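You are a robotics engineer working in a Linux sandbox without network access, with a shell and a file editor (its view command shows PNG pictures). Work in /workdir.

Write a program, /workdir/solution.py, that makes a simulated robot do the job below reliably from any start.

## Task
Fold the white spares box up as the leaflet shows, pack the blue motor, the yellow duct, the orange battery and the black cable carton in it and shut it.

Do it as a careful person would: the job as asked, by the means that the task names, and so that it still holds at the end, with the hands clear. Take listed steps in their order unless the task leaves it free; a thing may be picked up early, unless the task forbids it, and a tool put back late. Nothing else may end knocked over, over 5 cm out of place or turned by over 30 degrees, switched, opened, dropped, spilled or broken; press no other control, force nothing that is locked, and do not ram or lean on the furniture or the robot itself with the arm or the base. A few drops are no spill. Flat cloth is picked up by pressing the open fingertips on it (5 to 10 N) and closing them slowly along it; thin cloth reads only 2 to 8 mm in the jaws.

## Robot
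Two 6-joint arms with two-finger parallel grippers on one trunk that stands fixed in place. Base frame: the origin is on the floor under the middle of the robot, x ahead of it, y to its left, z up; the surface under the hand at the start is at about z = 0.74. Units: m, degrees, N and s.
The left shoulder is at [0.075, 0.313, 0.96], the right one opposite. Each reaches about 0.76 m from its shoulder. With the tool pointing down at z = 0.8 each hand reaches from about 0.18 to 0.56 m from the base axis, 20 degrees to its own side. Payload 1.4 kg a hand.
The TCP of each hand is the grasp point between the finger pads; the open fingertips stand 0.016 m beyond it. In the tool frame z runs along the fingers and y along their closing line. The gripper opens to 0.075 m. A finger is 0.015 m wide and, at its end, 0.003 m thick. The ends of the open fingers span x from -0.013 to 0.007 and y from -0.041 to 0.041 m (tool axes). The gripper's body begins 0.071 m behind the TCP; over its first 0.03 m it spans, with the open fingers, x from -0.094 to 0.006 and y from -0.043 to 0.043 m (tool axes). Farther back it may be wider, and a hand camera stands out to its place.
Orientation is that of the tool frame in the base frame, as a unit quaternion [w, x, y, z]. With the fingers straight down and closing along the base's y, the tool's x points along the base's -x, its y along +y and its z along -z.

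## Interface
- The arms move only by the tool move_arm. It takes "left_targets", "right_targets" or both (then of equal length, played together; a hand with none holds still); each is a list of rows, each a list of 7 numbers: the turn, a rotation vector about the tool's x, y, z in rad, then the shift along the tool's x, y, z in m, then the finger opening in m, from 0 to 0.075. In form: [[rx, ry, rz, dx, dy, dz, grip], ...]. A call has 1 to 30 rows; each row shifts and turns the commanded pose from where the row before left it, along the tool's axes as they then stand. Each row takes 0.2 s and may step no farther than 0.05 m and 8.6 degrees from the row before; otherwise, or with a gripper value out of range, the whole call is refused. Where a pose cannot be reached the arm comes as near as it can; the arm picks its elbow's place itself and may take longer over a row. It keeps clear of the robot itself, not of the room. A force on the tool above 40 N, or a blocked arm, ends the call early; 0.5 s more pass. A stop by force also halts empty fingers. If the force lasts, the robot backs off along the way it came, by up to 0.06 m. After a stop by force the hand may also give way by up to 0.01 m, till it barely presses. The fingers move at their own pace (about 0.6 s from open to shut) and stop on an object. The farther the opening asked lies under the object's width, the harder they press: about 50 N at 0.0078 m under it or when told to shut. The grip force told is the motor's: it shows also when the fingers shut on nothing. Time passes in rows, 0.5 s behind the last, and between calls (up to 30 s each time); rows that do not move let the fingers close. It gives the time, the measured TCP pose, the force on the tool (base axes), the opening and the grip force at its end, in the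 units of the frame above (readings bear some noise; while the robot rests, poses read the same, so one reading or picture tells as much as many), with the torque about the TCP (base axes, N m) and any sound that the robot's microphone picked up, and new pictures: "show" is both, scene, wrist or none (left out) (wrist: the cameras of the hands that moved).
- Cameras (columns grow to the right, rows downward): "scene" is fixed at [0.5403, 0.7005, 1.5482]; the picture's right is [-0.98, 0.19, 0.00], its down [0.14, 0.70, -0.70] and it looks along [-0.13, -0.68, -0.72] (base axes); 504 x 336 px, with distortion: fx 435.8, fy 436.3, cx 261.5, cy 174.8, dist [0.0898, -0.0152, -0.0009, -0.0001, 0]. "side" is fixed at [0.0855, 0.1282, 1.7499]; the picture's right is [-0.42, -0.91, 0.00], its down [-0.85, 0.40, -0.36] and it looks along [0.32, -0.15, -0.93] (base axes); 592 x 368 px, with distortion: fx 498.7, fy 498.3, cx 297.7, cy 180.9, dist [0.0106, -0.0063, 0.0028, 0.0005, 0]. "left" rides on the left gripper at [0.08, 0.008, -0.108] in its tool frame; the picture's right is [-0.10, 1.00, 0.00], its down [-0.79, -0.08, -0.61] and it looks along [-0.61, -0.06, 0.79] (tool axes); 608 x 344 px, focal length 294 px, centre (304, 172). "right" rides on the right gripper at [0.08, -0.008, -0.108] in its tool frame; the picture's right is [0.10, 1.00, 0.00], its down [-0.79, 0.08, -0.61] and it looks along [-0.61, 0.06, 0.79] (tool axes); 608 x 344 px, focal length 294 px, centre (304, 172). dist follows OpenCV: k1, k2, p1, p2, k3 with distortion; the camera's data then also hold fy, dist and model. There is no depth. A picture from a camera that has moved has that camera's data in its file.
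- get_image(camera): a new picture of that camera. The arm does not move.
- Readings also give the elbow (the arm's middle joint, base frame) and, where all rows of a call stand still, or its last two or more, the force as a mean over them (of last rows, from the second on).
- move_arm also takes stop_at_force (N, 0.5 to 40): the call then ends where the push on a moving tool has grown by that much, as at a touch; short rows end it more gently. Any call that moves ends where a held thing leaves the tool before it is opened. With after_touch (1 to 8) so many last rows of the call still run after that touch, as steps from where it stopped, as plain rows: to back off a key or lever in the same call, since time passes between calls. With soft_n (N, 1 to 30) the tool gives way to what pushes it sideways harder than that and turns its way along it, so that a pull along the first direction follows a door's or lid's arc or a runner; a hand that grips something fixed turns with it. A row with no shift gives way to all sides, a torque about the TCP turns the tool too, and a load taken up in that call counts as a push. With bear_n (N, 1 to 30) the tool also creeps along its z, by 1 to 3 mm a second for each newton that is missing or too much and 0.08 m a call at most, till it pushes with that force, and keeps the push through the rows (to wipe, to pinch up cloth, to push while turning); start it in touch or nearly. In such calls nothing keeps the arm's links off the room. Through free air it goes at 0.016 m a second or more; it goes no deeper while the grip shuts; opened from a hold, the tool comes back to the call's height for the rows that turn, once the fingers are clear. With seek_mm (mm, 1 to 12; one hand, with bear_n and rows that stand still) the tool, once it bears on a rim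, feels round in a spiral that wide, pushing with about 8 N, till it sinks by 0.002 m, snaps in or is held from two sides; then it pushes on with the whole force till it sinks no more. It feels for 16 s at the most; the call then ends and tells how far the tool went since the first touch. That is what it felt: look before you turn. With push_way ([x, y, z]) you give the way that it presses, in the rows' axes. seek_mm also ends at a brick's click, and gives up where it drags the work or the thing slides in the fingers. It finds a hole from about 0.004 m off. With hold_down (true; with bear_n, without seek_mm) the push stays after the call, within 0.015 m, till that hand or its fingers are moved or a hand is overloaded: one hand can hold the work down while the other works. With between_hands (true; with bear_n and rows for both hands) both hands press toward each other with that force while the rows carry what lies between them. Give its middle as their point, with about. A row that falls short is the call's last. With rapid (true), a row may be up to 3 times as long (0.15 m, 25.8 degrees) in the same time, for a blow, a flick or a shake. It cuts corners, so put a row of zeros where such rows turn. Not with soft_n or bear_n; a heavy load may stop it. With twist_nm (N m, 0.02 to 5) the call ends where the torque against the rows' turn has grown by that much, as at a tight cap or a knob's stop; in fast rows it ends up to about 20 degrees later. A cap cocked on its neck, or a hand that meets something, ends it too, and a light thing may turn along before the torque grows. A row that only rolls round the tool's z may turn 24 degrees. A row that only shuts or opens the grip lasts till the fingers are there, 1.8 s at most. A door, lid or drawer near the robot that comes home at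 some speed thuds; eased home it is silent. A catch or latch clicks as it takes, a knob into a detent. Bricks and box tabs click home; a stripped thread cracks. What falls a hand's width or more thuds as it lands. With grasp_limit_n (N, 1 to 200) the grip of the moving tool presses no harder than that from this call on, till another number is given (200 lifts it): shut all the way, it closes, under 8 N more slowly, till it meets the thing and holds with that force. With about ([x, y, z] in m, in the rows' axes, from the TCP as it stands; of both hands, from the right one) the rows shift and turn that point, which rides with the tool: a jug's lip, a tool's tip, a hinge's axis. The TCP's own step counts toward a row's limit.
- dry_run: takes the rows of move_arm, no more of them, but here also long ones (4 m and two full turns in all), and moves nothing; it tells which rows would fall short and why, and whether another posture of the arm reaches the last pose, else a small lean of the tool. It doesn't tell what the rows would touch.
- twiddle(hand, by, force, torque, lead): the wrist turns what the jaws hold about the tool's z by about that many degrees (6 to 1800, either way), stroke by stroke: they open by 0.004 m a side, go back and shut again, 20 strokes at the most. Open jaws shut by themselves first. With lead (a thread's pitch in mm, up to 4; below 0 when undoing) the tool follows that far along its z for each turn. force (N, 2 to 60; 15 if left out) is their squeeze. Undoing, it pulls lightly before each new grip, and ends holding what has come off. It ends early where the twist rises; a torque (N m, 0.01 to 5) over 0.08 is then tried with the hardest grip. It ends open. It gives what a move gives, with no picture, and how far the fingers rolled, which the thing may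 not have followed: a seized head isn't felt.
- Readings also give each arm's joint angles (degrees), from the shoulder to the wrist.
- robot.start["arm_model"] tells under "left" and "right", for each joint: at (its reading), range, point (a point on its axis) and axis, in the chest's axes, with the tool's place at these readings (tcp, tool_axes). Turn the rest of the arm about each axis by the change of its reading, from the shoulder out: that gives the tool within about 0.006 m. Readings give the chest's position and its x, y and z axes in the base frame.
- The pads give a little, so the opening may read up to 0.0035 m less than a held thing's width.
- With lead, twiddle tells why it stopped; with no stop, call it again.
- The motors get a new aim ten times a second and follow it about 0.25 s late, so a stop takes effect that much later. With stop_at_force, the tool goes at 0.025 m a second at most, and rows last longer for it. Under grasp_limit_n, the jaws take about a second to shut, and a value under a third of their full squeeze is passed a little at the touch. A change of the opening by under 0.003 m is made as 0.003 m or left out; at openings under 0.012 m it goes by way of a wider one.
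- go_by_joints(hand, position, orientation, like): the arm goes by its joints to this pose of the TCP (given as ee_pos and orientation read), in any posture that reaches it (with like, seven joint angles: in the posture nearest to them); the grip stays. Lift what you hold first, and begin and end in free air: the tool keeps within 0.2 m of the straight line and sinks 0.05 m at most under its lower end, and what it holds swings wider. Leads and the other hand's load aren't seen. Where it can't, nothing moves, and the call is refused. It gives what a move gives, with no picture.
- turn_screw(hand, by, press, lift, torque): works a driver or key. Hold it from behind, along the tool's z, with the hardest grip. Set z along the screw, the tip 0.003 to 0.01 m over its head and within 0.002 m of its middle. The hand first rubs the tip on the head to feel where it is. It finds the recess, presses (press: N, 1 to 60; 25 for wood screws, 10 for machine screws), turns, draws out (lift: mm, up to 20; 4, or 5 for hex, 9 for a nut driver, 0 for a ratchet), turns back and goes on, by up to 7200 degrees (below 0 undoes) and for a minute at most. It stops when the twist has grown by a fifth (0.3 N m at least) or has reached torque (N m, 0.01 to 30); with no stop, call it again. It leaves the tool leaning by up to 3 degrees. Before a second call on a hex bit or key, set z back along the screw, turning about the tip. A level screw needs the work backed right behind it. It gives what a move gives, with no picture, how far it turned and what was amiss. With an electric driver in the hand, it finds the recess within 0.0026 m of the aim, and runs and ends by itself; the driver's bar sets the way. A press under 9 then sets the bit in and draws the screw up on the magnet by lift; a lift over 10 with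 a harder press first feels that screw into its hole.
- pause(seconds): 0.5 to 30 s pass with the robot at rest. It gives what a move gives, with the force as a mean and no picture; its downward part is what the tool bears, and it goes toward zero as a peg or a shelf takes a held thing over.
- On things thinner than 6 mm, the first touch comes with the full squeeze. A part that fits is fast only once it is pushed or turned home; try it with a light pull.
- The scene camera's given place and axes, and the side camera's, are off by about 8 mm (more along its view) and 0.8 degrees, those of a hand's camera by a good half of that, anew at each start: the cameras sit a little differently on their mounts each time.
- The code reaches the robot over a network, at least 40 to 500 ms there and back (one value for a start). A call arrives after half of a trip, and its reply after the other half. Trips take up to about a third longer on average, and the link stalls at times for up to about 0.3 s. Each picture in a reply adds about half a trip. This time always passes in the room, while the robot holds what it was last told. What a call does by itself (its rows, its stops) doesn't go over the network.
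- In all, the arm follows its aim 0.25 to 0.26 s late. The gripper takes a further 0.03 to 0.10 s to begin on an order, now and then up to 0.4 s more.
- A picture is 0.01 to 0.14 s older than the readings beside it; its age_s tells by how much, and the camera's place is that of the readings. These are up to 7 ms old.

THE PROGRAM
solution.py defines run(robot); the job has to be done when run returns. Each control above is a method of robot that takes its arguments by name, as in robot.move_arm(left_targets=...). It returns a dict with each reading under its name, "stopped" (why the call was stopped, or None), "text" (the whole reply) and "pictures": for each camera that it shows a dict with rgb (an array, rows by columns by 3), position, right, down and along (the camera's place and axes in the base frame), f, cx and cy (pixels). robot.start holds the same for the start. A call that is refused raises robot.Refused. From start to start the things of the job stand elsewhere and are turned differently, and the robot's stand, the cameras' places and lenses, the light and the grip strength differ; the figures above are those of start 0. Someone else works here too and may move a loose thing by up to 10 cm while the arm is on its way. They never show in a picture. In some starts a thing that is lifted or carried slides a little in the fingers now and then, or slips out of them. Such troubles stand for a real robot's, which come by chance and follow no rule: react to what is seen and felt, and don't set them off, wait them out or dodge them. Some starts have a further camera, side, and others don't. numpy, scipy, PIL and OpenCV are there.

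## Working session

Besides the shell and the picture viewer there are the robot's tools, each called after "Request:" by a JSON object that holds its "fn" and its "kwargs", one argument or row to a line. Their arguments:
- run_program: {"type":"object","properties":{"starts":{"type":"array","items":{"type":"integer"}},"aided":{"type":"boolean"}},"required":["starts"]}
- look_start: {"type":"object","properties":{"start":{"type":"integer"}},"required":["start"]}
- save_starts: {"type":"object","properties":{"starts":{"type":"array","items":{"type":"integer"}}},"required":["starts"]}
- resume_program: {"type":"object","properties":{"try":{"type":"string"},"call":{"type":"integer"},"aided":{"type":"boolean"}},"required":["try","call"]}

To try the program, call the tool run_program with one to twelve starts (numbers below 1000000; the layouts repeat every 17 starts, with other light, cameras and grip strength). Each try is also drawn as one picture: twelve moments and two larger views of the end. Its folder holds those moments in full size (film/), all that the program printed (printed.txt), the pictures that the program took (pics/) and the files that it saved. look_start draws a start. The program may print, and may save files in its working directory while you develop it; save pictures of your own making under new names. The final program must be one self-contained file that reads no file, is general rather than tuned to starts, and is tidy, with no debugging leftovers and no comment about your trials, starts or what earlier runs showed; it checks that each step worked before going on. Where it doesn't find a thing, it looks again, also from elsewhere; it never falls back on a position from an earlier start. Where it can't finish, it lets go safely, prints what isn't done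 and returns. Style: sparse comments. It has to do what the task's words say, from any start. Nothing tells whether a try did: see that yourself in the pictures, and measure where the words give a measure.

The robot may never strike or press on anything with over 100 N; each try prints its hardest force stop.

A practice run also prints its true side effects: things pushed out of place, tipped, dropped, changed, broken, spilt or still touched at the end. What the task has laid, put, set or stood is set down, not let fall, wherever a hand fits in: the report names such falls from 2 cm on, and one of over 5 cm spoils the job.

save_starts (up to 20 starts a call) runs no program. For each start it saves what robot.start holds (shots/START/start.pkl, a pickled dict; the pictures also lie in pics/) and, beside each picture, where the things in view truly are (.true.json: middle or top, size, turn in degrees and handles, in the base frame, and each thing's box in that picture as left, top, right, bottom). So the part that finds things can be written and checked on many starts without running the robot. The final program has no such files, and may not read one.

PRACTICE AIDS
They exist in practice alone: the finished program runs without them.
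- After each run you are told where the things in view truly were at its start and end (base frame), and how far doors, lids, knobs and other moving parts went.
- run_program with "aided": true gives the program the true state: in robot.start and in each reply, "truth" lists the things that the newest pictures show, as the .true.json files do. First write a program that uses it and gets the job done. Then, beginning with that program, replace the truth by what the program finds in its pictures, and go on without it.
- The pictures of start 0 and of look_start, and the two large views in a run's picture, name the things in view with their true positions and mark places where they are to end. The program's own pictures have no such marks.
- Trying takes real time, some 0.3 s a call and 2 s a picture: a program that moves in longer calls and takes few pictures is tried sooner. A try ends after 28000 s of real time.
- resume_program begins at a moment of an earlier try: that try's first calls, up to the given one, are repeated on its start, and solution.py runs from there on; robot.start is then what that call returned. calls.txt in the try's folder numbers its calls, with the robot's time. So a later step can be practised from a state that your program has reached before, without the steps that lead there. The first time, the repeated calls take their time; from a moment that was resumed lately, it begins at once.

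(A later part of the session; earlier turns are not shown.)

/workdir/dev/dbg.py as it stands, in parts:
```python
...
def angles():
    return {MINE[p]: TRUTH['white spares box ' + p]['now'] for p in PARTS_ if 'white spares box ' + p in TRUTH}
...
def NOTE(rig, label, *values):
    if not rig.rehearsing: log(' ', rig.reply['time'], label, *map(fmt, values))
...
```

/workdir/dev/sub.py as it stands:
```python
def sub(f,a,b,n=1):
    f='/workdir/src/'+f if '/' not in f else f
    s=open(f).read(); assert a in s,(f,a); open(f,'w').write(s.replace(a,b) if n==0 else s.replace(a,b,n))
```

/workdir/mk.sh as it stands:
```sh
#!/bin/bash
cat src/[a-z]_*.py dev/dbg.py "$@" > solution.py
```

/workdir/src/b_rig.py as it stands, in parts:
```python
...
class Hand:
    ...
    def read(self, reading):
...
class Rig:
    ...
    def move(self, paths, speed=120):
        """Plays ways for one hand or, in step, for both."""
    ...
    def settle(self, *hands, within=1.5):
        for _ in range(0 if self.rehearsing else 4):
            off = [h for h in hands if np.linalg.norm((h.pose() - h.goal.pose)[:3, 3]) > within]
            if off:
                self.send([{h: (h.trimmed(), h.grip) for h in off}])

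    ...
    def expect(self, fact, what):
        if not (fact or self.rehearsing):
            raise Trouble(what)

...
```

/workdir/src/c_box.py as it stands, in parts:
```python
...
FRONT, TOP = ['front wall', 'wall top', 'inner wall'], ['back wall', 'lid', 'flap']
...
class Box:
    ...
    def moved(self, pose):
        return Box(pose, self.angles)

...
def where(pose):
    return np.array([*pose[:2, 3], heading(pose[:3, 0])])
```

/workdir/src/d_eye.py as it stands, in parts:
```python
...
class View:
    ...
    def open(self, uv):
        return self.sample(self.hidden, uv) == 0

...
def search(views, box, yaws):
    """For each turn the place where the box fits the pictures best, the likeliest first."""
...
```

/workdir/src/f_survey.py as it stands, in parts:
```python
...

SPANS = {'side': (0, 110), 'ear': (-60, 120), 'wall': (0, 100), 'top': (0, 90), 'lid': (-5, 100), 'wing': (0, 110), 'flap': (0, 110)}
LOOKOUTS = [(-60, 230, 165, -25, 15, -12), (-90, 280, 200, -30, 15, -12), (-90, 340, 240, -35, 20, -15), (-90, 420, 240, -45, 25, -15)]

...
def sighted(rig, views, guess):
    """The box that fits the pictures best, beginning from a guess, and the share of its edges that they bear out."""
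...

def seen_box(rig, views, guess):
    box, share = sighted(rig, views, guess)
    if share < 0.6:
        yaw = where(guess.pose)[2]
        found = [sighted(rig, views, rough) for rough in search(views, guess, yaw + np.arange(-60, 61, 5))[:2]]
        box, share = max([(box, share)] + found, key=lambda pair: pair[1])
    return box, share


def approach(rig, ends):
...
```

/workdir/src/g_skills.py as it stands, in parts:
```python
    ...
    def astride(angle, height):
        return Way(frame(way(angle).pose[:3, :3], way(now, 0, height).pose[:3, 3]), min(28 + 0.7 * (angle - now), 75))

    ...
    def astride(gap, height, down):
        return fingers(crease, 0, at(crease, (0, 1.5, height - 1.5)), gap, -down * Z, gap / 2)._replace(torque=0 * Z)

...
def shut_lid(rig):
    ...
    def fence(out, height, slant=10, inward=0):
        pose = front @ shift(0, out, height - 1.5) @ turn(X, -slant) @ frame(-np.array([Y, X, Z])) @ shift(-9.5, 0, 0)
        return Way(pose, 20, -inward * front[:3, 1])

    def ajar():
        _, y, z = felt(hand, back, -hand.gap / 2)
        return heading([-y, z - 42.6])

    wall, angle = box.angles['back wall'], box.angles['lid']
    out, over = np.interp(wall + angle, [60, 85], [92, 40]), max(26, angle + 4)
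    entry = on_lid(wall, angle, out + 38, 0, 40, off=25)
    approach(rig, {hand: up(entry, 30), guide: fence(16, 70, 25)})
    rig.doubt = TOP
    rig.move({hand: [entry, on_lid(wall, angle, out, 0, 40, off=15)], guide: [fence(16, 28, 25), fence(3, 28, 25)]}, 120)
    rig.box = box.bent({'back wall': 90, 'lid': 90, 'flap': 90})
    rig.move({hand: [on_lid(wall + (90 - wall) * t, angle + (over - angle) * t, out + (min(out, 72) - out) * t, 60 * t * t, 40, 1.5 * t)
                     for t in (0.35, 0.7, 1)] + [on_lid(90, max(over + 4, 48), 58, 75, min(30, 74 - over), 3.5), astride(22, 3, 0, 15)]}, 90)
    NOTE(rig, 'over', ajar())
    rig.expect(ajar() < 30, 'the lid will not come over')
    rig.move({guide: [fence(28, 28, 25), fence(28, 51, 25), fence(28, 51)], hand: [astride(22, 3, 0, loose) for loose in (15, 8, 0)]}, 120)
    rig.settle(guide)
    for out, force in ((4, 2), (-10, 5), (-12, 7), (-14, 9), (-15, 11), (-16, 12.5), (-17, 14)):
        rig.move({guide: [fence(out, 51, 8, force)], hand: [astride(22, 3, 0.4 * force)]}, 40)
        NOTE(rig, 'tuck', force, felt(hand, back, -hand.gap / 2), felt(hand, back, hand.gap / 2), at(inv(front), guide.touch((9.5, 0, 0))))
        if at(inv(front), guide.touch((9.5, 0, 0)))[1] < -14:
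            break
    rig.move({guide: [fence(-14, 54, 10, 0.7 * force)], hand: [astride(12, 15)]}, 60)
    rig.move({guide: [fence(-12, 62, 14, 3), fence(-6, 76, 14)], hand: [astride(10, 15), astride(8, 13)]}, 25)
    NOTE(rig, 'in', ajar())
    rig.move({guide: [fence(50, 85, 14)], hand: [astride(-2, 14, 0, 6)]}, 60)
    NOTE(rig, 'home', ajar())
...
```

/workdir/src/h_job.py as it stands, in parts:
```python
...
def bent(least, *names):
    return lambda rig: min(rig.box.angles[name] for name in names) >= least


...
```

Request:
{"fn": "resume_program", "kwargs": {
  "try": "059_start0",
  "call": 792,
  "aided": true
}}

```text
start 0: the program ran to its end; ended at 1112 s after 88 calls; force stops 0; side effects: none; picture: runs/067_start0/film.png
truly, at the start (base frame, m): white spares box middle [0.442, 0.069, 0.741], turned 101.0 degrees; blue motor middle [0.34, 0.307, 0.754], turned -18.0 degrees; white spares box inside top [0.44, 0.069, 0.743], turned 101.0 degrees; yellow duct middle [0.546, 0.265, 0.753], turned 122.0 degrees; orange battery middle [0.26, -0.199, 0.75], turned -120.0 degrees; black cable carton middle [0.348, -0.211, 0.749], turned -78.0 degrees; white spares box left lid wing middle [0.309, -0.071, 0.741], turned to 0.0 degrees (shut 90.0, open 0.0); white spares box left back ear middle [0.387, -0.066, 0.741], turned to 0.0 degrees (shut 90.0, open 0.0); spinner nut middle [0.315, 0.505, 0.749], turned -90.0 degrees; white spares box left side middle [0.465, -0.051, 0.741], turned to 0.0 degrees (shut 90.0, open 0.0); white spares box lid middle [0.29, 0.04, 0.741], turned to -0.0 degrees (shut 90.0, open 0.0); white spares box lid flap middle [0.221, 0.026, 0.741], turned to 0.0 degrees (shut 90.0, open 0.0);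 guard ring nut middle [0.31, 0.585, 0.746], turned -90.0 degrees; white spares box back wall middle [0.363, 0.054, 0.741], turned to -0.0 degrees (shut 90.0, open 0.0); desk fan motor middle [0.31, 0.67, 0.778], turned -90.0 degrees; white spares box left front ear middle [0.545, -0.035, 0.741], turned to -0.0 degrees (shut 90.0, open 0.0)
truly, at the end (base frame, m): white spares box inside top [0.392, -0.003, 0.743], turned 20.0 degrees; white spares box back wall middle [0.372, 0.051, 0.762], turned to 86.9 degrees (shut 90.0, open 0.0); white spares box wall top middle [0.412, -0.058, 0.783], turned to 84.3 degrees (shut 90.0, open 0.0); white spares box front wall middle [0.413, -0.061, 0.762], turned to 89.3 degrees (shut 90.0, open 0.0); white spares box left side middle [0.298, -0.04, 0.762], turned to 91.3 degrees (shut 90.0, open 0.0); white spares box inner wall middle [0.411, -0.054, 0.763], turned to 94.7 degrees (shut 90.0, open 0.0); white spares box lid flap middle [0.409, -0.05, 0.765], turned to 85.8 degrees (shut 90.0, open 0.0); white spares box left lid wing middle [0.3, -0.034, 0.767], turned to 89.8 degrees (shut 90.0, open 0.0); white spares box lid middle [0.39, 0.002, 0.782], turned to 93.6 degrees (shut 90.0, open 0.0); white spares box right lid wing middle [0.482, 0.033, 0.767], turned to 90.3 degrees (shut 90.0, open 0.0); white spares box right side middle [0.488, 0.03, 0.762], turned to 91.5 degrees (shut 90.0, open 0.0); spinner nut middle [0.315, 0.505, 0.749], turned -90.0 degrees; front guard middle [0.465, 0.545, 0.767], turned -90.0 degrees; guard ring nut middle [0.31, 0.585, 0.746], turned -90.0 degrees; spares box leaflet middle [0.725, 0.081, 0.873], turned -87.0 degrees
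truly, parts that move: white spares box left lid wing turns from 90 (shut) to 0 (open) degrees: 0 at the start, 0 to 90.4 on the way, 89.8 at the end; white spares box left back ear turns from 90 (shut) to 0 (open) degrees: 0 at the start, 0 to 91.7 on the way, 89.5 at the end; white spares box left side turns from 90 (shut) to 0 (open) degrees: 0 at the start, 0 to 91.3 on the way, 91.3 at the end; white spares box lid turns from 90 (shut) to 0 (open) degrees: -0 at the start, -0 to 96.3 on the way, 93.6 at the end; white spares box lid flap turns from 90 (shut) to 0 (open) degrees: 0 at the start, 0 to 125.3 on the way, 85.8 at the end; white spares box back wall turns from 90 (shut) to 0 (open) degrees: -0 at the start, -0 to 90.7 on the way, 86.9 at the end; white spares box left front ear turns from 90 (shut) to 0 (open) degrees: -0 at the start, -0 to 89.5 on the way, 89.5 at the end; white spares box right lid wing turns from 90 (shut) to 0 (open) degrees: 90.9 at the start, 90.3 to 90.9 on the way, 90.3 at the end
debug stop
```

```bash
cd /workdir && sed -n '/over/,/home/p' runs/067_start0/log.txt | cut -c1-220; tail -3 runs/067_start0/log.txt
```

```text
  1068.0 over 21.5
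      1069.6 [394, -5, 741] 21.0 0 LB=90.2 BW=90.4 LID=71.8 FL=55.1 [-0.1  1.6  0.6] [ 0.4 -2.4  2.8]
      1071.2 [394, -5, 741] 21.0 0 LB=90.2 BW=90.6 LID=70.8 FL=55.1 [-0.1  0.8  0.2] [-0.1 -0.8  0.1]
      1072.1 [394, -5, 741] 21.0 0 LB=90.2 BW=90.6 LID=70.4 FL=55.1 [ 0.4 -1.2 -2.2] [ 0.3 -1.3  1.6]
      1073.0 [394, -5, 741] 21.0 0 LB=90.2 BW=90.6 LID=70.4 FL=55.1 [ 0.3 -0.6 -1.5] [ 0.4 -2.   3.5]
      1073.8 [394, -5, 741] 21.0 0 LB=90.2 BW=90.6 LID=70.4 FL=55.1 [ 0.3 -0.6 -1.5] [-0.2 -0.5  1.3]
      1074.7 [394, -5, 741] 21.0 0 LB=90.2 BW=90.6 LID=70.4 FL=55.1 [ 0.3 -0.6 -1.5] [-0.2  0.  -0.3]
      1075.6 [394, -5, 741] 21.0 0 LB=90.2 BW=90.6 LID=70.4 FL=55.1 [ 0.3 -0.6 -1.5] [-0.1 -0.  -0.5]
      1076.7 [394, -5, 741] 21.0 0 LB=90.2 BW=90.6 LID=70.4 FL=55.2 [ 0.5 -1.  -1.6] [ 0.4 -0.4  0.8]
      1077.7 [394, -5, 741] 21.0 0 LB=90.2 BW=90.5 LID=69.9 FL=64.5 [ 0.8 -2.2 -2.9] [-0.5  1.8  1. ]
  1077.7 tuck 2 [  1.1 -48.6  63.3] [ 0.4  7.2 26.1] [ 2.8  6.7 45.7]
      1078.9 [394, -5, 741] 21.0 0 LB=90.2 BW=90.6 LID=67.2 FL=80.5 [ 1.5 -3.7 -4.1] [-1.4  4.2  0.6]
      1079.7 [394, -5, 741] 21.0 0 LB=90.2 BW=90.6 LID=66.9 FL=83.0 [ 1.9 -4.5 -4.5] [-1.7  5.9 -1. ]
  1079.7 tuck 5 [  0.1 -47.9  65.8] [-0.9  7.8 28.4] [ 2.6 -1.9 45.5]
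      1080.6 [394, -5, 741] 20.0 0 LB=90.2 BW=90.6 LID=66.1 FL=86.3 [ 2.2 -5.7 -5.4] [-2.4  7.7 -1.2]
  1080.6 tuck 7 [  0.5 -47.4  66.8] [-0.5  7.8 29.2] [ 2.1 -4.2 46.1]
      1081.5 [394, -5, 741] 20.0 0 LB=90.2 BW=90.7 LID=65.9 FL=87.7 [ 2.6 -6.8 -5.8] [-3.   9.9 -1.8]
  1081.5 tuck 9 [  0.3 -47.   67. ] [-0.7  8.  29.4] [ 2.  -5.4 46.2]
      1082.3 [396, -8, 741] 20.0 0 LB=91.7 BW=90.1 LID=63.2 FL=125.3 [ 3.2 -7.9 -6.7] [-3.3  8.6  0.5]
  1082.3 tuck 11 [  0.5 -49.   70.3] [-0.6  5.6 32. ] [  2.1 -23.6  48.1]
      1083.5 [396, -8, 741] 20.0 0 LB=91.0 BW=90.6 LID=64.4 FL=124.1 [  3.1  -9.1 -16.6] [-3.2  6.3  4. ]
      1084.5 [396, -8, 741] 20.0 0 LB=89.3 BW=84.9 LID=79.0 FL=115.5 [  2.3  -8.  -23.5] [-2.8  5.1  4.8]
      1085.6 [396, -9, 741] 20.0 0 LB=89.3 BW=85.2 LID=79.9 FL=115.8 [  2.   -7.4 -23.4] [-2.2  2.3  6.6]
      1086.7 [393, -4, 741] 20.0 0 LB=89.4 BW=87.2 LID=96.3 FL=87.9 [  0.5  -3.6 -18.2] [-0.7  0.1  4.5]
      1087.8 [393, -5, 741] 20.0 0 LB=89.5 BW=88.6 LID=94.9 FL=89.3 [  0.5  -3.  -17.2] [ 0.1 -2.5  3.5]
      1088.9 [393, -5, 741] 20.0 0 LB=89.5 BW=89.9 LID=93.6 FL=90.6 [  0.3  -2.4 -16.1] [ 0.2 -2.9  4. ]
      1090.0 [393, -5, 741] 20.0 0 LB=89.6 BW=90.1 LID=93.4 FL=90.5 [  0.5  -2.8 -15.9] [ 0.3 -2.4  3.1]
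  1090.0 in -5.3
      1091.0 [393, -5, 741] 20.0 0 LB=89.8 BW=90.5 LID=93.1 FL=90.7 [  0.5  -2.1 -17.7] [ 0.4 -1.7  2.1]
      1092.1 [393, -5, 741] 20.0 0 LB=89.9 BW=89.9 LID=93.6 FL=89.7 [ -0.   -0.7 -18.5] [ 0.  -2.6  3.1]
      1093.0 [393, -5, 741] 20.0 0 LB=89.9 BW=89.9 LID=93.6 FL=89.5 [ -0.2  -0.  -18.8] [-0.2 -2.5  3.2]
  1093.0 home -5.6
      1110.7 [393, -5, 741] 20.0 0 LB=89.5 BW=86.9 LID=93.6 FL=85.8 [-0.  -0.5 -1.2] [0.1 0.1 0.4]
  1110.7 look [388.7  -9.   19.4] share 0.75 off [ 2.8 -0.4  0.1] BW 86/87 LID 94/94 FL 90/86
>> debug stop
```

```bash
cd /workdir && python3 - <<'EOF'
exec(open('/workdir/dev/sub.py').read())
sub('g_skills.py','''astride(22, 3, 0, 15)]}, 90)
    NOTE(rig, 'over', ajar())
    rig.expect(ajar() < 30, 'the lid will not come over')
    rig.move({guide: [fence(28, 28, 25), fence(28, 51, 25), fence(28, 51)], hand: [astride(22, 3, 0, loose) for loose in (15, 8, 0)]}, 120)
    rig.settle(guide)
    for out, force in ((4, 2), (-10, 5), (-12, 7), (-14, 9), (-15, 11), (-16, 12.5), (-17, 14)):
        rig.move({guide: [fence(out, 51, 8, force)], hand: [astride(22, 3, 0.4 * force)]}, 40)''','''astride(25, 3, 0, 15)]}, 90)
    NOTE(rig, 'over', ajar())
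    rig.expect(ajar() < 34, 'the lid will not come over')
    rig.move({guide: [fence(28, 28, 25), fence(28, 55, 25), fence(28, 55)], hand: [astride(25, 3, 0, loose) for loose in (15, 8, 0)]}, 120)
    rig.settle(guide)
    for out, force in ((4, 2), (-10, 5), (-12, 7), (-14, 9), (-15, 11), (-16, 13), (-17, 15)):
        rig.move({guide: [fence(out, 55, 8, force)], hand: [astride(max(26 - force / 2, 21), 3, 0.4 * force)]}, 40)''')
EOF
cat dev/vt.py; for s in 0 1 3 4; do echo "--- $s"; sed -n '/stage 14/,$p' runs/059_start$s/log.txt | grep -E "look|>>" | cut -c1-170; done; for r in 060 061; do grep -E "look|>>" runs/${r}_start0/log.txt | cut -c1-170; done
```

```text
"""re-evaluates saved looks; usage: vt.py [-a] globs"""
exec(open('/workdir/dev/vl.py').read().split("\nif __name__")[0])
from multiprocessing import Pool
def one(job):
    path,drop=job
    rig,views,guess,box,true=load_look(path)
    if true is None: return None
    views=[v for v in views if v.name!=drop]
    t=rig.reply['time']; a=angles()
    fresh=[MINE[p] for p in PARTS_ if TRUTH.get('white spares box '+p,{}).get('when',-9)>=t-0.1]
    box,share=seen_box(rig,views,guess)
    off=where(inv(true.pose)@box.pose); err={n:box.angles[n]-a[n] for n in fresh}
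    bad=[f'{SHORT[n]} {box.angles[n]:.0f}/{a[n]:.0f}(g{guess.angles[n]:.0f})' for n in err if abs(err[n])>(3 if n in SIDES else 5)]
    return path,drop,share,off,bad,{n:err[n] for n in err if n in rig.doubt}
paths=sorted(p for g in sys.argv[1:] if g!='-a' for p in glob.glob(g))
with Pool(2) as P: R=[r for r in P.map(one,[(p,d) for p in paths for d in ('','side')]) if r]
for path,drop,share,off,bad,_ in R:
    if bad or np.abs(off).max()>3 or share<0.6 or '-a' in sys.argv: _print(path[5:],drop,f'{share:.2f}',off,*bad)
_print(len(R),'looks; rms off',np.sqrt(np.mean([r[3]**2 for r in R],0)),'share',np.percentile([100*r[2] for r in R],[0,10,50]))
_print(*[f'{SHORT[n]} {np.median(e):.1f}±{np.median(np.abs(e-np.median(e)))*1.5:.1f}' for n in NAMES[1:] for e in [np.array([r[5][n] for r in R if n in r[5]])] if len(e)])
--- 0
  1021.7 look [380.3  -0.3  -2.8] share 0.74 off [ 2.2 -0.8 -0. ] 
>> Trying to shut the lid: stopped in row 11 (left hand): the force on the tool passed its limit at 40 N (the readings are from after the stop); the commanded pose is now
  1069.1 look [368.4   4.1  -4.1] share 0.48 off [ 2.4 -2.5 -0.4] BW 47/51 LID 103/45 FL 105/44
  1110.9 look [378.8 168.   -3.1] share 0.49 off [ 2.6 -1.5 -0.4] BW 95/43 LID 85/44 FL 90/55
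>> The box is folded, packed and shut.
--- 1
  1030.6 look [389.3  -2.3  -2.7] share 0.70 off [ 2.  -0.1  1. ] WT 82/76 IW 97/102
>> Trying to shut the lid: stopped in row 11 (left hand): the force on the tool passed its limit at 44 N (the readings are from after the stop); the commanded pose is now
  1076.4 look [383.5 -26.9  -2.6] share 0.64 off [ 2.5 -2.8  0.1] BW 47/51 LID 43/38 FL -3/56
>> Trying to shut the lid: the arm fell short.
  1120.0 look [377.4 -17.6  -3.7] share 0.57 off [ 2.4 -2.5  0. ] WT 82/86 IW 97/93 BW 47/52 LID 103/54 FL 108/-6
  1156.1 look [382.4   0.1   0.2] share -0.22 off [ -9.2 123.    1.9] RB 87/91? WT 82/86 IW 97/93 BW 63/41 LID 82/53 FL 100/-6
  1188.7 look [382.    6.   -0.6] share -0.25 off [ -9.5 126.1   0.1] RB 87/91? WT 82/86 IW 97/93 BW 50/36 LID 91/51 FL 98/-1
  1223.6 look [382.3   9.3  -0.7] share -0.28 off [ -8.2 126.3  -0. ] RB 87/91? WT 82/86 IW 97/93 BW 45/33 LID 97/52 FL 109/5
  1258.3 look [383.    3.6   2.4] share -0.21 off [ -9.5 119.4   4.1] RB 87/91? WT 82/86 IW 97/93 BW 56/31 LID 98/52 FL 72/6
  1293.4 look [383.3   4.8   2.3] share -0.27 off [ -7.7 126.1   1. ] RB 87/91? WT 82/86 IW 97/93 BW 62/31 LID 94/52 FL 73/6
  1328.5 look [382.9   6.2   2.1] share -0.26 off [ -8.2 126.6   0.8] RB 87/91? WT 82/86 IW 97/93 BW 66/31 LID 91/52 FL 73/6
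  1364.7 look [382.9   6.6   0.8] share -0.32 off [ -7.1 127.   -0.5] RB 87/91? WT 82/86 IW 97/93 BW 69/24 LID 99/52 FL 55/6
  1400.3 look [381.9  -2.7  -0. ] share -0.29 off [ -8.4 116.5  -0.3] RB 88/91? WT 82/86 IW 97/93 BW 51/24 LID 94/52 FL 108/6
  1436.4 look [382.8   0.1   2.6] share 0.25 off [ -5.7 110.4   1.3] RB 88/91? WT 82/86 IW 97/94 BW 42/8 LID 101/14 FL 97/1
>> Not done: shut the lid.
--- 3
  972.1 look [381.6   1.6  -3.1] share 0.69 off [ 0.6  0.2 -0.1] 
>> Trying to shut the lid: stopped in row 12 (left hand): the force on the tool passed its limit at 43 N (the readings are from after the stop); the commanded pose is now
  1019.8 look [375.  -10.8  -2.6] share 0.68 off [ 1.  -0.1  0.3] WT 82/90 IW 97/89 BW 52/51 LID 38/38 FL 48/49
>> Trying to shut the lid: stopped in row 11 (left hand): the arm was blocked (hand on the other arm); the commanded pose is now the measured one.
  1071.0 look [376.6 -28.   -4.8] share 0.63 off [0.5 0.7 0.1] WT 82/93 IW 97/86 BW 53/52 LID 52/53 FL -3/-0
>> Trying to shut the lid: stopped in row 11 (left hand): the force on the tool passed its limit at 43 N (the readings are from after the stop); the commanded pose is now
  1118.7 look [360.9  -7.3  -4.6] share 0.41 off [ 2.1 -1.5 -0.7] WT 82/92 IW 97/87 BW 60/53 LID 91/55 FL 5/28
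  1156.4 look [405.9 144.3 -26.9] share 0.06 off [  8.2 125.1  -1. ] WT 82/92 IW 97/87? BW 94/15 LID 39/51 RW 84/72 FL 93/34
>> Trying to shut the lid: there is no room to shut the lid.
  1171.4 look [406.4 143.5 -31.9] share 0.14 off [  8.9 124.6  -6. ] WT 82/92 IW 97/87 BW 91/15 LID 41/51 RW 81/72 FL 94/34
>> Trying to shut the lid: there is no room to shut the lid.
  1182.0 look [406.1 142.4 -32. ] share 0.16 off [  9.1 123.5  -6.1] WT 82/92 IW 97/87 BW 90/15 LID 42/51 RW 80/72 FL 94/34
>> Trying to shut the lid: there is no room to shut the lid.
  1192.7 look [405.5 142.8 -31.8] share 0.16 off [  8.5 123.6  -5.9] WT 82/92 IW 97/87 BW 89/15 LID 43/51 RW 79/72 FL 95/34
>> Trying to shut the lid: there is no room to shut the lid.
  1203.1 look [405.  142.8 -31.8] share 0.17 off [  8.  123.4  -5.9] WT 82/92 IW 97/87 BW 88/15 LID 45/51 RW 78/72 FL 96/34
>> Trying to shut the lid: there is no room to shut the lid.
  1213.7 look [405.  141.9 -32. ] share 0.15 off [  8.4 122.6  -6.1] WT 82/92 IW 97/87 BW 86/15 LID 46/51 RW 78/72 FL 96/34
>> Trying to shut the lid: there is no room to shut the lid.
  1224.0 look [405.6 141.9 -32.1] share 0.15 off [  8.9 122.8  -6.2] WT 82/92 IW 97/87 BW 86/15 LID 46/51 RW 78/72 FL 96/34
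>> Trying to shut the lid: there is no room to shut the lid.
>> Not done: shut the lid.
--- 4
  1296.2 look [387.9   1.9  -3.3] share 0.68 off [ 0.9 -0.7  0.1] 
  1341.2 look [377.9 -24.9  -2.3] share 0.65 off [ 0.2 -2.6  0.2] LB 92/89 WT 82/94 IW 97/85 BW 70/52 LID 23/52 FL 84/63
  1385.5 look [375.2 -52.3  -2.3] share 0.72 off [ 0.6 -2.   0.1] WT 82/93 IW 97/86 BW 53/53 LID 53/53 FL 82/82
>> Trying to shut the lid: stopped in row 11 (left hand): the force on the tool passed its limit at 42 N (the readings are from after the stop); the commanded pose is now
  1447.3 look [378.6 -61.1  -3.3] share 0.70 off [ 1.  -0.7  0.2] WT 82/93 IW 97/86 BW 53/52 LID 53/53 FL 85/85
>> Trying to shut the lid: stopped in row 11 (left hand): the arm was blocked (hand on something outside); the commanded pose is now the measured one.
  1507.4 look [378.9 -57.1  -3.5] share 0.70 off [ 0.4 -1.7 -0. ] WT 82/91 IW 97/88 BW 54/53 LID 53/54 FL 86/85
>> Trying to shut the lid: stopped in row 11 (left hand): the force on the tool passed its limit at 41 N (the readings are from after the stop); the commanded pose is now
  1569.1 look [379.3 -59.9  -4.3] share 0.69 off [ 0.8 -1.5  0.1] WT 82/91 IW 97/88 BW 53/52 LID 53/54 FL 85/85
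>> Trying to shut the lid: stopped in row 11 (left hand): the arm was blocked (hand on something outside); the commanded pose is now the measured one.
  1628.5 look [380.1 -61.1  -4.7] share 0.69 off [ 0.7 -1.7 -0.3] WT 82/90 IW 97/89 BW 53/53 LID 53/54 FL 85/85
>> Trying to shut the lid: stopped in row 11 (left hand): the arm was blocked (hand on something outside); the commanded pose is now the measured one.
  1688.7 look [379.8 -52.   -5.4] share 0.69 off [ 0.4 -2.6  0. ] WT 82/89 IW 97/90 BW 53/53 LID 55/55 FL 86/85
  1747.8 look [380.5 -72.4  -7.8] share 0.77 off [ 1.1 -0.9  0.6] WT 82/89 IW 97/90 BW 83/86 LID 86/83 FL 96/91
>> The box is folded, packed and shut.
  1076.4 look [374.2   2.2  -3.7] share 0.68 off [ 2.2 -2.3  0. ] WT 82/86 IW 97/93 BW 85/86 LID 85/84 FL -15/-16
>> debug stop
  1041.5 look [390.7 -10.4  19.9] share 0.69 off [ 1.7 -0.5 -0.4] 
>> Trying to shut the lid: the lid will not go down.
  1090.9 look [394.5 -30.2  17.9] share 0.74 off [ -2.6 -14.6  -2.4] BW 86/87 LID 95/94 FL 90/85
>> debug stop
```

```bash
cd /workdir && cat dev/vl.py && grep -h " look " runs/059_start*/log.txt | awk '{for(i=1;i<=NF;i++) if($i=="share") print $(i+1)}' | sort -n | awk '{a[NR]=$1} END{for(i=1;i<=NR;i+=8) printf "%s ", a[i]; print NR}'; grep " look " runs/059_start*/log.txt | awk '{for(i=1;i<=NF;i++) if($i=="share" && $(i+1)<0.56 && $(i+1)>0.2) print}' | cut -c1-200
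```

```text
exec(open('/workdir/dev/v2.py').read().split("\nif __name__")[0])
def load_look(path):
    rig,packed,guess,box,truth=load(path); TRUTH.clear(); TRUTH.update(truth)
    views=[]
    for name,pic,arms in packed:
        for h,(q,g) in zip(rig.hands,arms): h.q,h.gap=q,g
        views.append(_view(rig,name,pic))
    true=None
    if 'white spares box' in TRUTH and hasattr(rig,'gauge'):
        true=true_box(); true=true.moved(rig.gauge@true.pose)
    return rig,views,guess,box,true
def crop(view,box,zoom=2,size=(640,400)):
    uv=view.pixels(box.rim()); uv=uv[uv[:,0]>-1e3]; H,W=view.white.shape
    lo=np.clip(uv.min(0)-10,0,(W-40,H-40)).astype(int); hi=np.clip(uv.max(0)+10,lo+40,(W,H)).astype(int)
    z=min(size[0]/(hi[0]-lo[0]),size[1]/(hi[1]-lo[1]),4)
    I=view.rgb[...,::-1]*(1-0.3*view.hidden[...,None]*[0,1,1]); I=cv2.resize(np.uint8(I[lo[1]:hi[1],lo[0]:hi[0]]),None,fx=z,fy=z,interpolation=cv2.INTER_CUBIC)
    e=edges(view,box); s=support(view,box,2)[1]
    for u,k in zip(e.uv,s): cv2.circle(I,tuple(np.int32((u-lo+.5)*z)),1,(0,255,0) if k>0 else (0,0,255),-1)
    return I
if __name__=='__main__':
    rig,views,guess,box,true=load_look(sys.argv[1])
    b={'true':true,'est':box,'guess':guess}[sys.argv[2]]
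    b=fitted_box(rig,views,b,(3,2)) if sys.argv[2]!='guess' else b
    cv2.imwrite('/workdir/v/a.png',tile([crop(v,b) for v in views],2))
    for name in sys.argv[3:]:
        name=next(k for k,v in SHORT.items() if v==name)
        for a in range(*SPANS[name.split()[-1]],10):
            m,c=credit(views,b.bent({name:a})); _print(a,round(m.sum()),round(m[NAMES.index(name)]),c[NAMES.index(name)],end=' | ')
        _print()
-0.32 0.06 0.41 0.57 0.59 0.65 0.68 0.69 0.69 0.71 0.72 0.73 0.73 0.75 0.76 0.77 0.78 0.79 0.80 0.81 0.82 0.84 0.85 0.94 0.95 0.96 0.96 0.96 0.96 0.97 0.97 0.97 0.97 0.97 0.97 0.97 0.97 295
runs/059_start0/log.txt:  1069.1 look [368.4   4.1  -4.1] share 0.48 off [ 2.4 -2.5 -0.4] BW 47/51 LID 103/45 FL 105/44
runs/059_start0/log.txt:  1110.9 look [378.8 168.   -3.1] share 0.49 off [ 2.6 -1.5 -0.4] BW 95/43 LID 85/44 FL 90/55
runs/059_start1/log.txt:  1436.4 look [382.8   0.1   2.6] share 0.25 off [ -5.7 110.4   1.3] RB 88/91? WT 82/86 IW 97/94 BW 42/8 LID 101/14 FL 97/1
runs/059_start3/log.txt:  1118.7 look [360.9  -7.3  -4.6] share 0.41 off [ 2.1 -1.5 -0.7] WT 82/92 IW 97/87 BW 60/53 LID 91/55 FL 5/28
```

```bash
cd /workdir && python3 - <<'EOF'
exec(open('/workdir/dev/sub.py').read())
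sub('f_survey.py','''def seen_box(rig, views, guess):
    box, share = sighted(rig, views, guess)
    if share < 0.6:
        yaw = where(guess.pose)[2]
        found = [sighted(rig, views, rough) for rough in search(views, guess, yaw + np.arange(-60, 61, 5))[:2]]
        box, share = max([(box, share)] + found, key=lambda pair: pair[1])
    return box, share
''','''def seen_box(rig, views, guess):
    """The same from more guesses: a lid may have sprung back, and the box may have been moved."""
    guesses = [guess] + [guess.bent(dict(zip(TOP, angles))) for angles in SPRUNG if 'lid' in rig.doubt and guess.angles['lid'] > 40]
    found = [sighted(rig, views, guess) for guess in guesses]
    for guess in guesses:
        if max(share for _, share in found) < 0.6:
            found += [sighted(rig, views, rough) for rough in search(views, guess, where(guess.pose)[2] + np.arange(-60, 61, 5))[:2]]
    return max(found, key=lambda pair: pair[1])
''')
sub('f_survey.py',"'flap': (0, 110)}\n","'flap': (-30, 110)}\nSPRUNG = [(52, 52, 65), (51, 36, 55), (38, 12, 55)]\n")
EOF
./mk.sh; export OMP_NUM_THREADS=1 OPENBLAS_NUM_THREADS=1; time python3 dev/vt.py -a 'runs/059_start0/look_01[01]*' 'runs/059_start1/look_01[01]*' 'runs/059_start3/look_01[01]*' 'runs/059_start4/look_01[3457]*' 'runs/06[0-7]_start0/look_01[01][7-91]*' 2>&1 | cut -c1-170
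```

```text
059_start0/look_01021.7.pkl  0.74 [ 2.2 -0.8 -0. ]
059_start0/look_01021.7.pkl side 0.71 [ 2.  -0.8 -0. ]
059_start0/look_01069.1.pkl  0.63 [ 2.5 -2.9 -0.2] FL 37/44(g90)
059_start0/look_01069.1.pkl side 0.63 [ 2.7 -4.2 -0.3]
059_start0/look_01110.9.pkl  0.65 [ 2.3 -1.1 -0.1] FL 77/55(g90)
059_start0/look_01110.9.pkl side 0.65 [ 2. -1.  0.] LID 50/44(g90) LW 83/90(g88) FL 73/55(g90)
059_start1/look_01030.6.pkl  0.70 [ 2.  -0.1  1. ] WT 82/76(g82) IW 97/102(g97)
059_start1/look_01030.6.pkl side 0.67 [2.  0.2 1. ] WT 82/76(g82) IW 97/102(g97)
059_start1/look_01076.4.pkl  0.70 [ 2.4 -4.2  0.3]
059_start1/look_01076.4.pkl side 0.68 [ 2.5 -4.7  0.2]
059_start1/look_01120.0.pkl  0.61 [ 1.7 -2.5  0.4] LW 85/90(g90)
059_start1/look_01120.0.pkl side 0.58 [ 2.  -2.8  0.2] FL -22/-6(g90)
059_start1/look_01156.1.pkl  0.56 [ 2.2 -1.3  0.1]
059_start1/look_01156.1.pkl side 0.57 [ 2.4 -1.4  0. ]
059_start1/look_01188.7.pkl  0.59 [2.7 0.  0.9]
059_start1/look_01188.7.pkl side 0.13 [17.8  0.7  4.3] BW 102/36(g90) FL 55/-1(g90)
059_start3/look_01019.8.pkl  0.68 [ 1.  -0.1  0.3] WT 82/90(g82) IW 97/89(g97)
059_start3/look_01019.8.pkl side 0.69 [0.8 0.4 0.5] WT 82/90(g82) IW 97/89(g97) FL 44/49(g90)
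059_start3/look_01071.0.pkl  0.63 [0.5 0.7 0.1] WT 82/93(g82) IW 97/86(g97)
059_start3/look_01071.0.pkl side 0.65 [ 0.4 -1.6 -0. ] WT 82/93(g82) IW 97/86(g97)
059_start3/look_01118.7.pkl  0.59 [ 1.9 -2.7 -0.5] WT 82/92(g82) IW 97/87(g97)
059_start3/look_01118.7.pkl side 0.57 [ 1.7 -2.  -0.2] WT 82/92(g82) IW 97/87(g97)
059_start3/look_01156.4.pkl  0.72 [ 1.8 -0.4 -0.1] WT 82/92(g82)
059_start3/look_01156.4.pkl side 0.68 [ 1.8 -0.4 -0. ] WT 82/92(g82) RW 84/72(g88)
059_start3/look_01171.4.pkl  0.14 [  8.9 124.6  -6. ] WT 82/92(g82) IW 97/87(g97) BW 91/15(g94) LID 41/51(g39) RW 81/72(g84) FL 94/34(g93)
059_start3/look_01171.4.pkl side 0.06 [  8.7 125.5  -6.6] WT 82/92(g82) IW 97/87(g97) BW 92/15(g94) LID 40/51(g39) RW 81/72(g84) FL 94/34(g93)
059_start3/look_01182.0.pkl  0.16 [  9.1 123.5  -6.1] WT 82/92(g82) IW 97/87(g97) BW 90/15(g91) LID 42/51(g41) RW 80/72(g81) FL 94/34(g94)
059_start3/look_01182.0.pkl side 0.08 [  9.3 123.6  -6.4] WT 82/92(g82) IW 97/87(g97) BW 91/15(g91) LID 41/51(g41) RW 80/72(g81) FL 94/34(g94)
059_start3/look_01192.7.pkl  0.16 [  8.5 123.6  -5.9] WT 82/92(g82) IW 97/87(g97) BW 89/15(g90) LID 43/51(g42) RW 79/72(g80) FL 95/34(g94)
059_start3/look_01192.7.pkl side 0.08 [  7.8 124.5  -6.9] WT 82/92(g82) IW 97/87(g97) BW 87/15(g90) LID 45/51(g42) RW 78/72(g80) FL 98/34(g94)
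059_start4/look_01341.2.pkl  0.77 [ 0.2 -3.6  0. ] WT 82/94(g82) IW 97/85(g97) FL 58/63(g90)
059_start4/look_01341.2.pkl side 0.61 [-0.4 -3.3  0.3] WT 82/94(g82) IW 97/85(g97) BW 80/52(g90) LID 9/52(g90) FL 93/63(g90)
059_start4/look_01385.5.pkl  0.71 [ 0.6 -1.1  0.2] WT 82/93(g82) IW 97/86(g97)
059_start4/look_01385.5.pkl side 0.69 [ 0.7 -2.2  0.1] WT 82/93(g82) IW 97/86(g97)
059_start4/look_01447.3.pkl  0.70 [ 1.  -0.7  0.2] WT 82/93(g82) IW 97/86(g97)
059_start4/look_01447.3.pkl side 0.64 [ 1.1 -0.7  0.2] WT 82/93(g82) IW 97/86(g97)
059_start4/look_01507.4.pkl  0.71 [ 0.5 -2.7 -0.1] WT 82/91(g82) IW 97/88(g97)
059_start4/look_01507.4.pkl side 0.65 [ 0.6 -2.3 -0.1] WT 82/91(g82) IW 97/88(g97)
059_start4/look_01569.1.pkl  0.69 [ 0.9 -2.1  0.1] WT 82/91(g82) IW 97/88(g97)
059_start4/look_01569.1.pkl side 0.64 [ 0.8 -1.4  0. ] WT 82/91(g82) IW 97/88(g97)
059_start4/look_01747.8.pkl  0.78 [ 1.  -0.8  0.5] WT 82/89(g82) IW 97/90(g97) FL 119/91(g90)
059_start4/look_01747.8.pkl side 0.77 [ 0.8 -0.8  0.6] WT 82/89(g82) IW 97/90(g97) FL 119/91(g90)
060_start0/look_01076.4.pkl  0.69 [ 2.3 -2.3  0. ]
060_start0/look_01076.4.pkl side 0.63 [ 2.3 -2.4 -0.2]
061_start0/look_01090.9.pkl  0.74 [ -2.6 -14.6  -2.4]
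061_start0/look_01090.9.pkl side 0.69 [ -2.7 -14.6  -2.4] FL 65/85(g90)
062_start0/look_01083.2.pkl  0.65 [ 2.4  0.1 -0.3]
062_start0/look_01083.2.pkl side 0.66 [ 2.   0.1 -0.2]
064_start0/look_01090.9.pkl  0.74 [ 1.9 -1.  -0.3] FL 70/85(g90)
064_start0/look_01090.9.pkl side 0.68 [ 2.  -0.8 -0.3] FL 65/85(g90)
065_start0/look_01089.4.pkl  0.76 [ 2.6 -1.1  0.1] FL 70/85(g90)
065_start0/look_01089.4.pkl side 0.70 [ 2.7 -1.   0.1]
066_start0/look_01112.2.pkl  0.76 [ 2.3 -1.7 -0.4] FL 90/83(g90)
066_start0/look_01112.2.pkl side 0.67 [ 1.9 -1.5 -0.4] LID 89/96(g90) FL 70/83(g90)
067_start0/look_01110.7.pkl  0.75 [ 2.8 -0.4  0.1]
067_start0/look_01110.7.pkl side 0.70 [ 2.8 -0.1  0.1]
56 looks; rms off [ 4.1 40.8  2.2] share [ 5.9 16.  67.3]
BW -0.5±1.3 LID 0.0±1.6 FL 0.6±4.6
real	3m17.844s
user	6m18.329s
sys	0m0.447s
```

```bash
cd /workdir && for s in 0 1 2 3 4 5 6 7 8 9 10 15; do echo "--- $s"; sed -n '/stage 2/,/stage 3/p' runs/059_start$s/log.txt | cut -c1-120 | grep -v "^==" | head -$([ $s = 7 -o $s = 9 -o $s = 10 -o $s = 0 -o $s = 6 ] && echo 26 || echo 9); done
```

```text
--- 0
  145.8 raise the sides 0.81
  154.6 pressed [-4.7 -0.2 -2.7]
  161.0 edge [ 1.4 41.9  1.4] 0.51
  164.7 top [ 1.6 40.8 -3. ]
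  172.6 look [435.6  64.1 100.3] share 0.97 off [ 0.1 -0.8  0.1] LS 9/9 RS 2/1
  181.6 pressed [-2.3  2.7  0.1]
  188.0 edge [ 1.4 39.7  0.7] -0.60
  191.7 top [-20.1   4.    0.6]
  199.8 look [437.6  65.  101.3] share 0.97 off [ 0.  -0.8  0. ] LS 11/11 RS 1/-0
>> Trying to raise the sides: the right side still lies flat.
  203.8 look [437.5  65.3 101.3] share 0.97 off [ 0.3 -0.7  0.1] 
  203.8 raise the sides 0.81
  213.2 pressed [-4.8  3.5  0.2]
  221.3 edge [-1.2 39.8  1. ] -0.20
  225.2 top [-50.3  30.7  -9.3]
  233.3 look [443.9  68.3 104.5] share 0.97 off [ 0.5 -0.1  0.2] LS 20/21 RS 4/3
>> Trying to raise the sides: the right side still lies flat.
  237.1 look [443.5  68.2 104.4] share 0.97 off [0.4 0.3 0.1] 
  237.1 move to [392.  10.  90.] shove (120 10)
  246.6 pressed [-4.4 -0.1  2.3] [-5.4  2.3  1.3]
  253.6 look [406.2  21.2  94.4] share 0.96 off [0.  0.2 0.1] 
  253.6 raise the sides 0.81
  263.0 pressed [-2.7  3.5  0.1]
  268.6 edge [ 1.  38.7  0.7] -0.53
  272.3 top [-4.6 32.2 -9.2]
  280.0 look [406.2  21.3  94.7] share 0.96 off [0.1 0.2 0.4] LS 20/20 RS 7/6
--- 1
  148.8 raise the sides 0.81
  157.6 pressed [-5.1 -4.   1.5]
  164.0 edge [ 1.5 41.2  0.6] 0.01
  167.8 top [ 0.4 40.7 -3.6]
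  176.3 look [419.4  73.3  68.8] share 0.97 off [0.7 0.1 0.5] LS 10/10 RS 3/1
  186.0 pressed [-0.6 -0.4  1.1]
  194.2 edge [-0.4 41.   1.4] 1.2
  197.9 top [ 0.5 37.9 -4.1]
  206.3 look [418.8  73.4  69.2] share 0.96 off [ 1.  -0.2 -0.1] LS 12/13 RS 9/8
--- 2
  185.4 move to [392.  10.  90.] shove (120 10)
  196.5 pressed [-4.7 -3.5  2.7] [-3.2 -0.8  3.2]
  203.9 look [445.4  11.2  90. ] share 0.96 off [-0.6 -0.6  0.2] 
  203.9 raise the sides 0.81
  216.7 pressed [-5.  -5.   2.1]
  221.7 edge [-1.2 42.9  1.7] 1.3
  225.8 top [ 0.8 43.  -3. ]
  233.9 look [444.9  12.1  90.1] share 0.96 off [ 0.3 -1.   0.3] LS 9/9 RS 2/1
  245.0 pressed [-4.4  3.5  0.8]
--- 3
  129.7 move to [392.  10. -90.] shove (120 10)
  140.4 pressed [-5.  -1.5  3. ] [-2.9 -0.8  3.3]
  147.7 look [410.4  23.1 -82.5] share 0.98 off [0.4 0.4 0.5] 
  147.7 raise the sides 0.81
  157.9 pressed [-2.1  3.1  2.7]
  166.4 edge [-1.2 42.5  2.1] 1.7
  170.2 top [-3.  29.8  6.1]
  178.1 look [410.   22.2 -82.2] share 0.97 off [ 0.2 -0.  -0.3] LS 7/7 RS 2/1
  187.6 pressed [-2.4 -3.   1.8]
--- 4
  201.6 move to [392.  10. -90.] shove (120 10)
  214.1 pressed [-4.4  2.6  2.9] [-2.2  0.2  2.5]
  222.1 look [412.4 -12.6 -97. ] share 0.97 off [ 1.  -0.5  0.5] 
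  222.1 raise the sides 0.81
  236.4 pressed [-4.   2.7  1.8]
  244.2 edge [-1.2 41.5  0.8] 0.83
  248.1 top [-0.8 39.3 -4.4]
  257.6 look [411.9 -12.9 -96.5] share 0.97 off [ 1.3  0.1 -0.1] LS 8/8 RS 2/1
  271.4 pressed [-1.9 -3.5  1.2]
--- 5
--- 6
  135.4 raise the sides 0.81
  142.9 pressed [-1.3  2.1  2.3]
  149.5 edge [-1.5 42.9  2.2] 1.9
  153.1 top [-3.7 17.1  6.8]
  160.8 look [ 375.4  -72.2 -108.6] share 0.96 off [ 0.3 -0.3 -0.1] LS 1/0 RS 2/1
>> Trying to raise the sides: the left side still lies flat.
  164.1 look [ 375.4  -72.2 -108.6] share 0.96 off [ 0.3 -0.3 -0.1] 
  164.1 raise the sides 0.81
  172.3 pressed [-2.4  1.7  2. ]
  179.0 edge [-0.4 42.9  1.4] 1.9
  182.6 top [-2.8 33.   2.6]
  190.4 look [ 375.3  -72.7 -108.4] share 0.96 off [-0.2 -0.6  0.1] LS 9/8 RS 1/1
  198.1 pressed [-3.1 -2.3  2.8]
  205.5 edge [ 0.2 40.9  1.5] 1.1
  209.1 top [ 0.  36.6 -3.9]
  216.6 look [ 375.   -72.7 -108.4] share 0.96 off [-0.1 -0.8  0.1] LS 12/12 RS 9/8
  224.7 pressed [-6.6 -7.2 -2.1]
  229.8 scoop [ 4.1 39.9  2.5]
  233.8 over [  0.6 -19.6  19.5]
  245.2 look [ 375.4  -72.3 -108.5] share 0.79 off [ 0.4 -0.3  0.1] LS 83/84 LF -14/-13 LB -13/-13?
  255.3 pressed [-1.2  4.3  1.1]
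  259.6 scoop [-4.8 43.4  3.2]
  263.7 over [ -3.  -19.1  19.6]
  274.9 look [ 375.8  -72.  -108.4] share 0.74 off [0.  0.  0.1] RS 86/86 RF -29/-28 RB -28/-28
  274.9 raise the sides 0.81
  284.3 pressed [-6.  -3.9 -1.8]
--- 7
  162.3 move to [392.  10.  90.] shove (120 0)
  172.8 pressed [-2.4  1.5  1. ] [-4.3  3.6  2.2]
  180.8 look [395.4  23.4 137.1] share 0.97 off [0.2 0.1 0.1] 
  180.8 move to [392.  10.  90.] shove (120 10)
  194.5 pressed [-3.7  3.5  1.2] [-2.2  2.3  2.9]
  202.6 look [392.4  17.5 117.4] share 0.97 off [0.3 0.2 0.4] 
  202.6 raise the sides 0.81
  215.8 pressed [ 0.2 -1.5  1.5]
  220.9 edge [ 4.1 41.2  1.1] 0.34
  224.8 top [ 3.8 17.2  7.2]
  233.8 look [391.7  17.3 117.2] share 0.97 off [-0.1  0.1  0.2] LS 1/-0 RS 1/0
>> Trying to raise the sides: the left side still lies flat.
  238.8 look [392.1  17.8 117.2] share 0.97 off [ 0.2 -0.5  0.2] 
  238.8 raise the sides 0.81
  251.5 pressed [-2.4  0.3  1.2]
  258.5 edge [ 1.6 41.4  1.3] 0.36
  262.4 top [ 4.7 16.3  7.8]
  271.5 look [391.5  17.3 117.2] share 0.97 off [-0.9  0.6  0.2] LS 2/-0 RS 1/0
>> Trying to raise the sides: the left side still lies flat.
  276.2 look [391.8  17.6 117.2] share 0.97 off [-0.7  0.2  0.2] 
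  276.2 raise the sides 0.81
  288.5 pressed [ 1.6 -0.5  1.5]
  296.8 edge [ 2.1 41.6  1.5] 0.30
  300.7 top [ 4.  15.5  8.5]
  309.7 look [391.1  17.4 117.2] share 0.97 off [-0.6  0.9  0.1] LS 1/-0 RS 1/0
>> Trying to raise the sides: the left side still lies flat.
--- 8
  177.8 move to [348.  10. -90.] shove (120 10)
  187.8 pressed [-2.  -0.8  3.9] [-5.5 -3.   2. ]
  194.9 look [337.3  13.4 -85.3] share 0.96 off [ 0.3 -0.5 -0.3] 
  194.9 raise the sides 0.81
  205.3 pressed [-4.5 -0.4  3. ]
  212.1 edge [-0.9 41.   1. ] 0.25
  215.9 top [ 0.1 21.8  5.3]
  223.8 look [337.7  13.1 -85.2] share 0.97 off [-0.4 -0.  -0.3] LS 6/7 RS 1/1
  233.6 pressed [-1.5 -3.4  1.6]
--- 9
  137.9 move to [392.  10.  90.] shove (120 0)
  146.2 pressed [-1.9 -0.1  2.2] [-0.3  0.6  1.1]
  153.3 look [375.    5.5 160.5] share 0.98 off [ 0.8  0.1 -0.4] 
  153.3 move to [392.  10.  90.] shove (120 0)
  163.1 pressed [-3.   2.   2.3] [-2.9  1.4  1. ]
  170.5 look [383.5   9.4 132. ] share 0.97 off [0.3 0.2 0.1] 
  170.5 move to [392.  10.  90.] shove (120 10)
  180.1 pressed [-4.5 -0.1  3. ] [-2.6 -1.5  1.8]
  187.0 look [390.7  13.5 112.4] share 0.97 off [ 1.1 -0.3  0.6] 
  187.0 raise the sides 0.53
  196.2 pressed [-0.8 -2.  -0.5]
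  203.7 edge [ 1.  40.3  1.1] 1.4
  207.3 top [ 3.6 15.7  6.1]
  215.2 look [390.   12.8 112.3] share 0.97 off [0.7 0.6 0.4] LS -0/-0 RS 1/0
>> Trying to raise the sides: the left side still lies flat.
  218.4 look [389.9  12.9 112.3] share 0.97 off [0.9 0.6 0.4] 
  218.4 raise the sides 0.56
  227.0 pressed [-0.  -1.7 -0.4]
  234.3 edge [ 1.4 40.9  1.3] 1.3
  237.9 top [ 4.2 17.9 10. ]
  245.9 look [389.6  13.  112.2] share 0.97 off [ 0.7 -0.   0.3] LS 0/-0 RS 1/0
>> Trying to raise the sides: the left side still lies flat.
  249.2 look [389.9  13.  112.2] share 0.97 off [ 0.6 -0.3  0.3] 
  249.2 raise the sides 0.76
  257.9 pressed [-3.6  1.3 -0.4]
  263.8 edge [ 2.2 41.2  1.1] 1.2
--- 10
  139.0 move to [326. -18. -90.] shove (120 10)
  146.9 pressed [-6.  -1.9  3.5] [-5.7  1.1  3.6]
  153.7 look [304.8 -54.8 -87.2] share 0.96 off [-1.1  0.2  0.9] 
  153.7 raise the sides 0.81
  162.0 pressed [-4.8  2.4  4. ]
  168.0 edge [-1.8 42.7  2.6] 2.0
  171.6 top [-3.8 17.8  6.4]
  179.0 look [304.7 -55.4 -87.2] share 0.95 off [-0.5  0.1  0.9] LS 2/0 RS 1/1
>> Trying to raise the sides: the left side still lies flat.
  182.1 look [304.7 -55.4 -87.2] share 0.95 off [-0.5  0.2  0.9] 
  182.1 raise the sides 0.81
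  190.2 pressed [-5.9  3.6  3.5]
  197.1 edge [ 1.8 42.7  1.5] 1.8
  200.8 top [-2.9 17.8  6.6]
  208.2 look [304.6 -56.1 -87.1] share 0.95 off [ 0.2 -0.  -0. ] LS 3/2 RS 1/0
>> Trying to raise the sides: the left side still lies flat.
  211.3 look [304.5 -56.1 -87.1] share 0.95 off [ 0.2 -0.1 -0. ] 
  211.3 raise the sides 0.81
  219.8 pressed [-4.9  2.5  3.7]
  227.5 edge [-0.4 42.5  0.9] 2.1
  231.2 top [-4.1 17.8  5.8]
  238.7 look [304.6 -56.4 -87.1] share 0.95 off [-0.5  0.  -0. ] LS 3/2 RS 1/0
>> Trying to raise the sides: the left side still lies flat.
  241.9 look [304.7 -56.6 -87.2] share 0.95 off [-0.3  0.1 -0.1] 
  241.9 raise the sides 0.81
  250.0 pressed [-6.8  3.1  3.2]
--- 15
  132.1 move to [392.  10. -90.] shove (150 0)
  142.3 pressed [-1.7  0.7  0.5] [-1.2  3.4  1.7]
  150.3 look [442.9 -10.3 -22.9] share 0.97 off [ 0.8 -0.2  0.2] 
  150.3 move to [392.  10. -90.] shove (150 0)
  163.3 pressed [-1.7  1.7  0.6] [0.4 0.8 1.6]
  171.2 look [422.8  -2.1 -46.1] share 0.97 off [0.7 0.1 0. ] 
  171.2 move to [392.  10. -90.] shove (150 0)
  184.2 pressed [-3.2  1.2  0.4] [-0.8  0.9  1.9]
  ! 185.9 right hand out of reach, approached as far as the arm can: row 3 (row 3: the arm would meet the other arm; sho
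```

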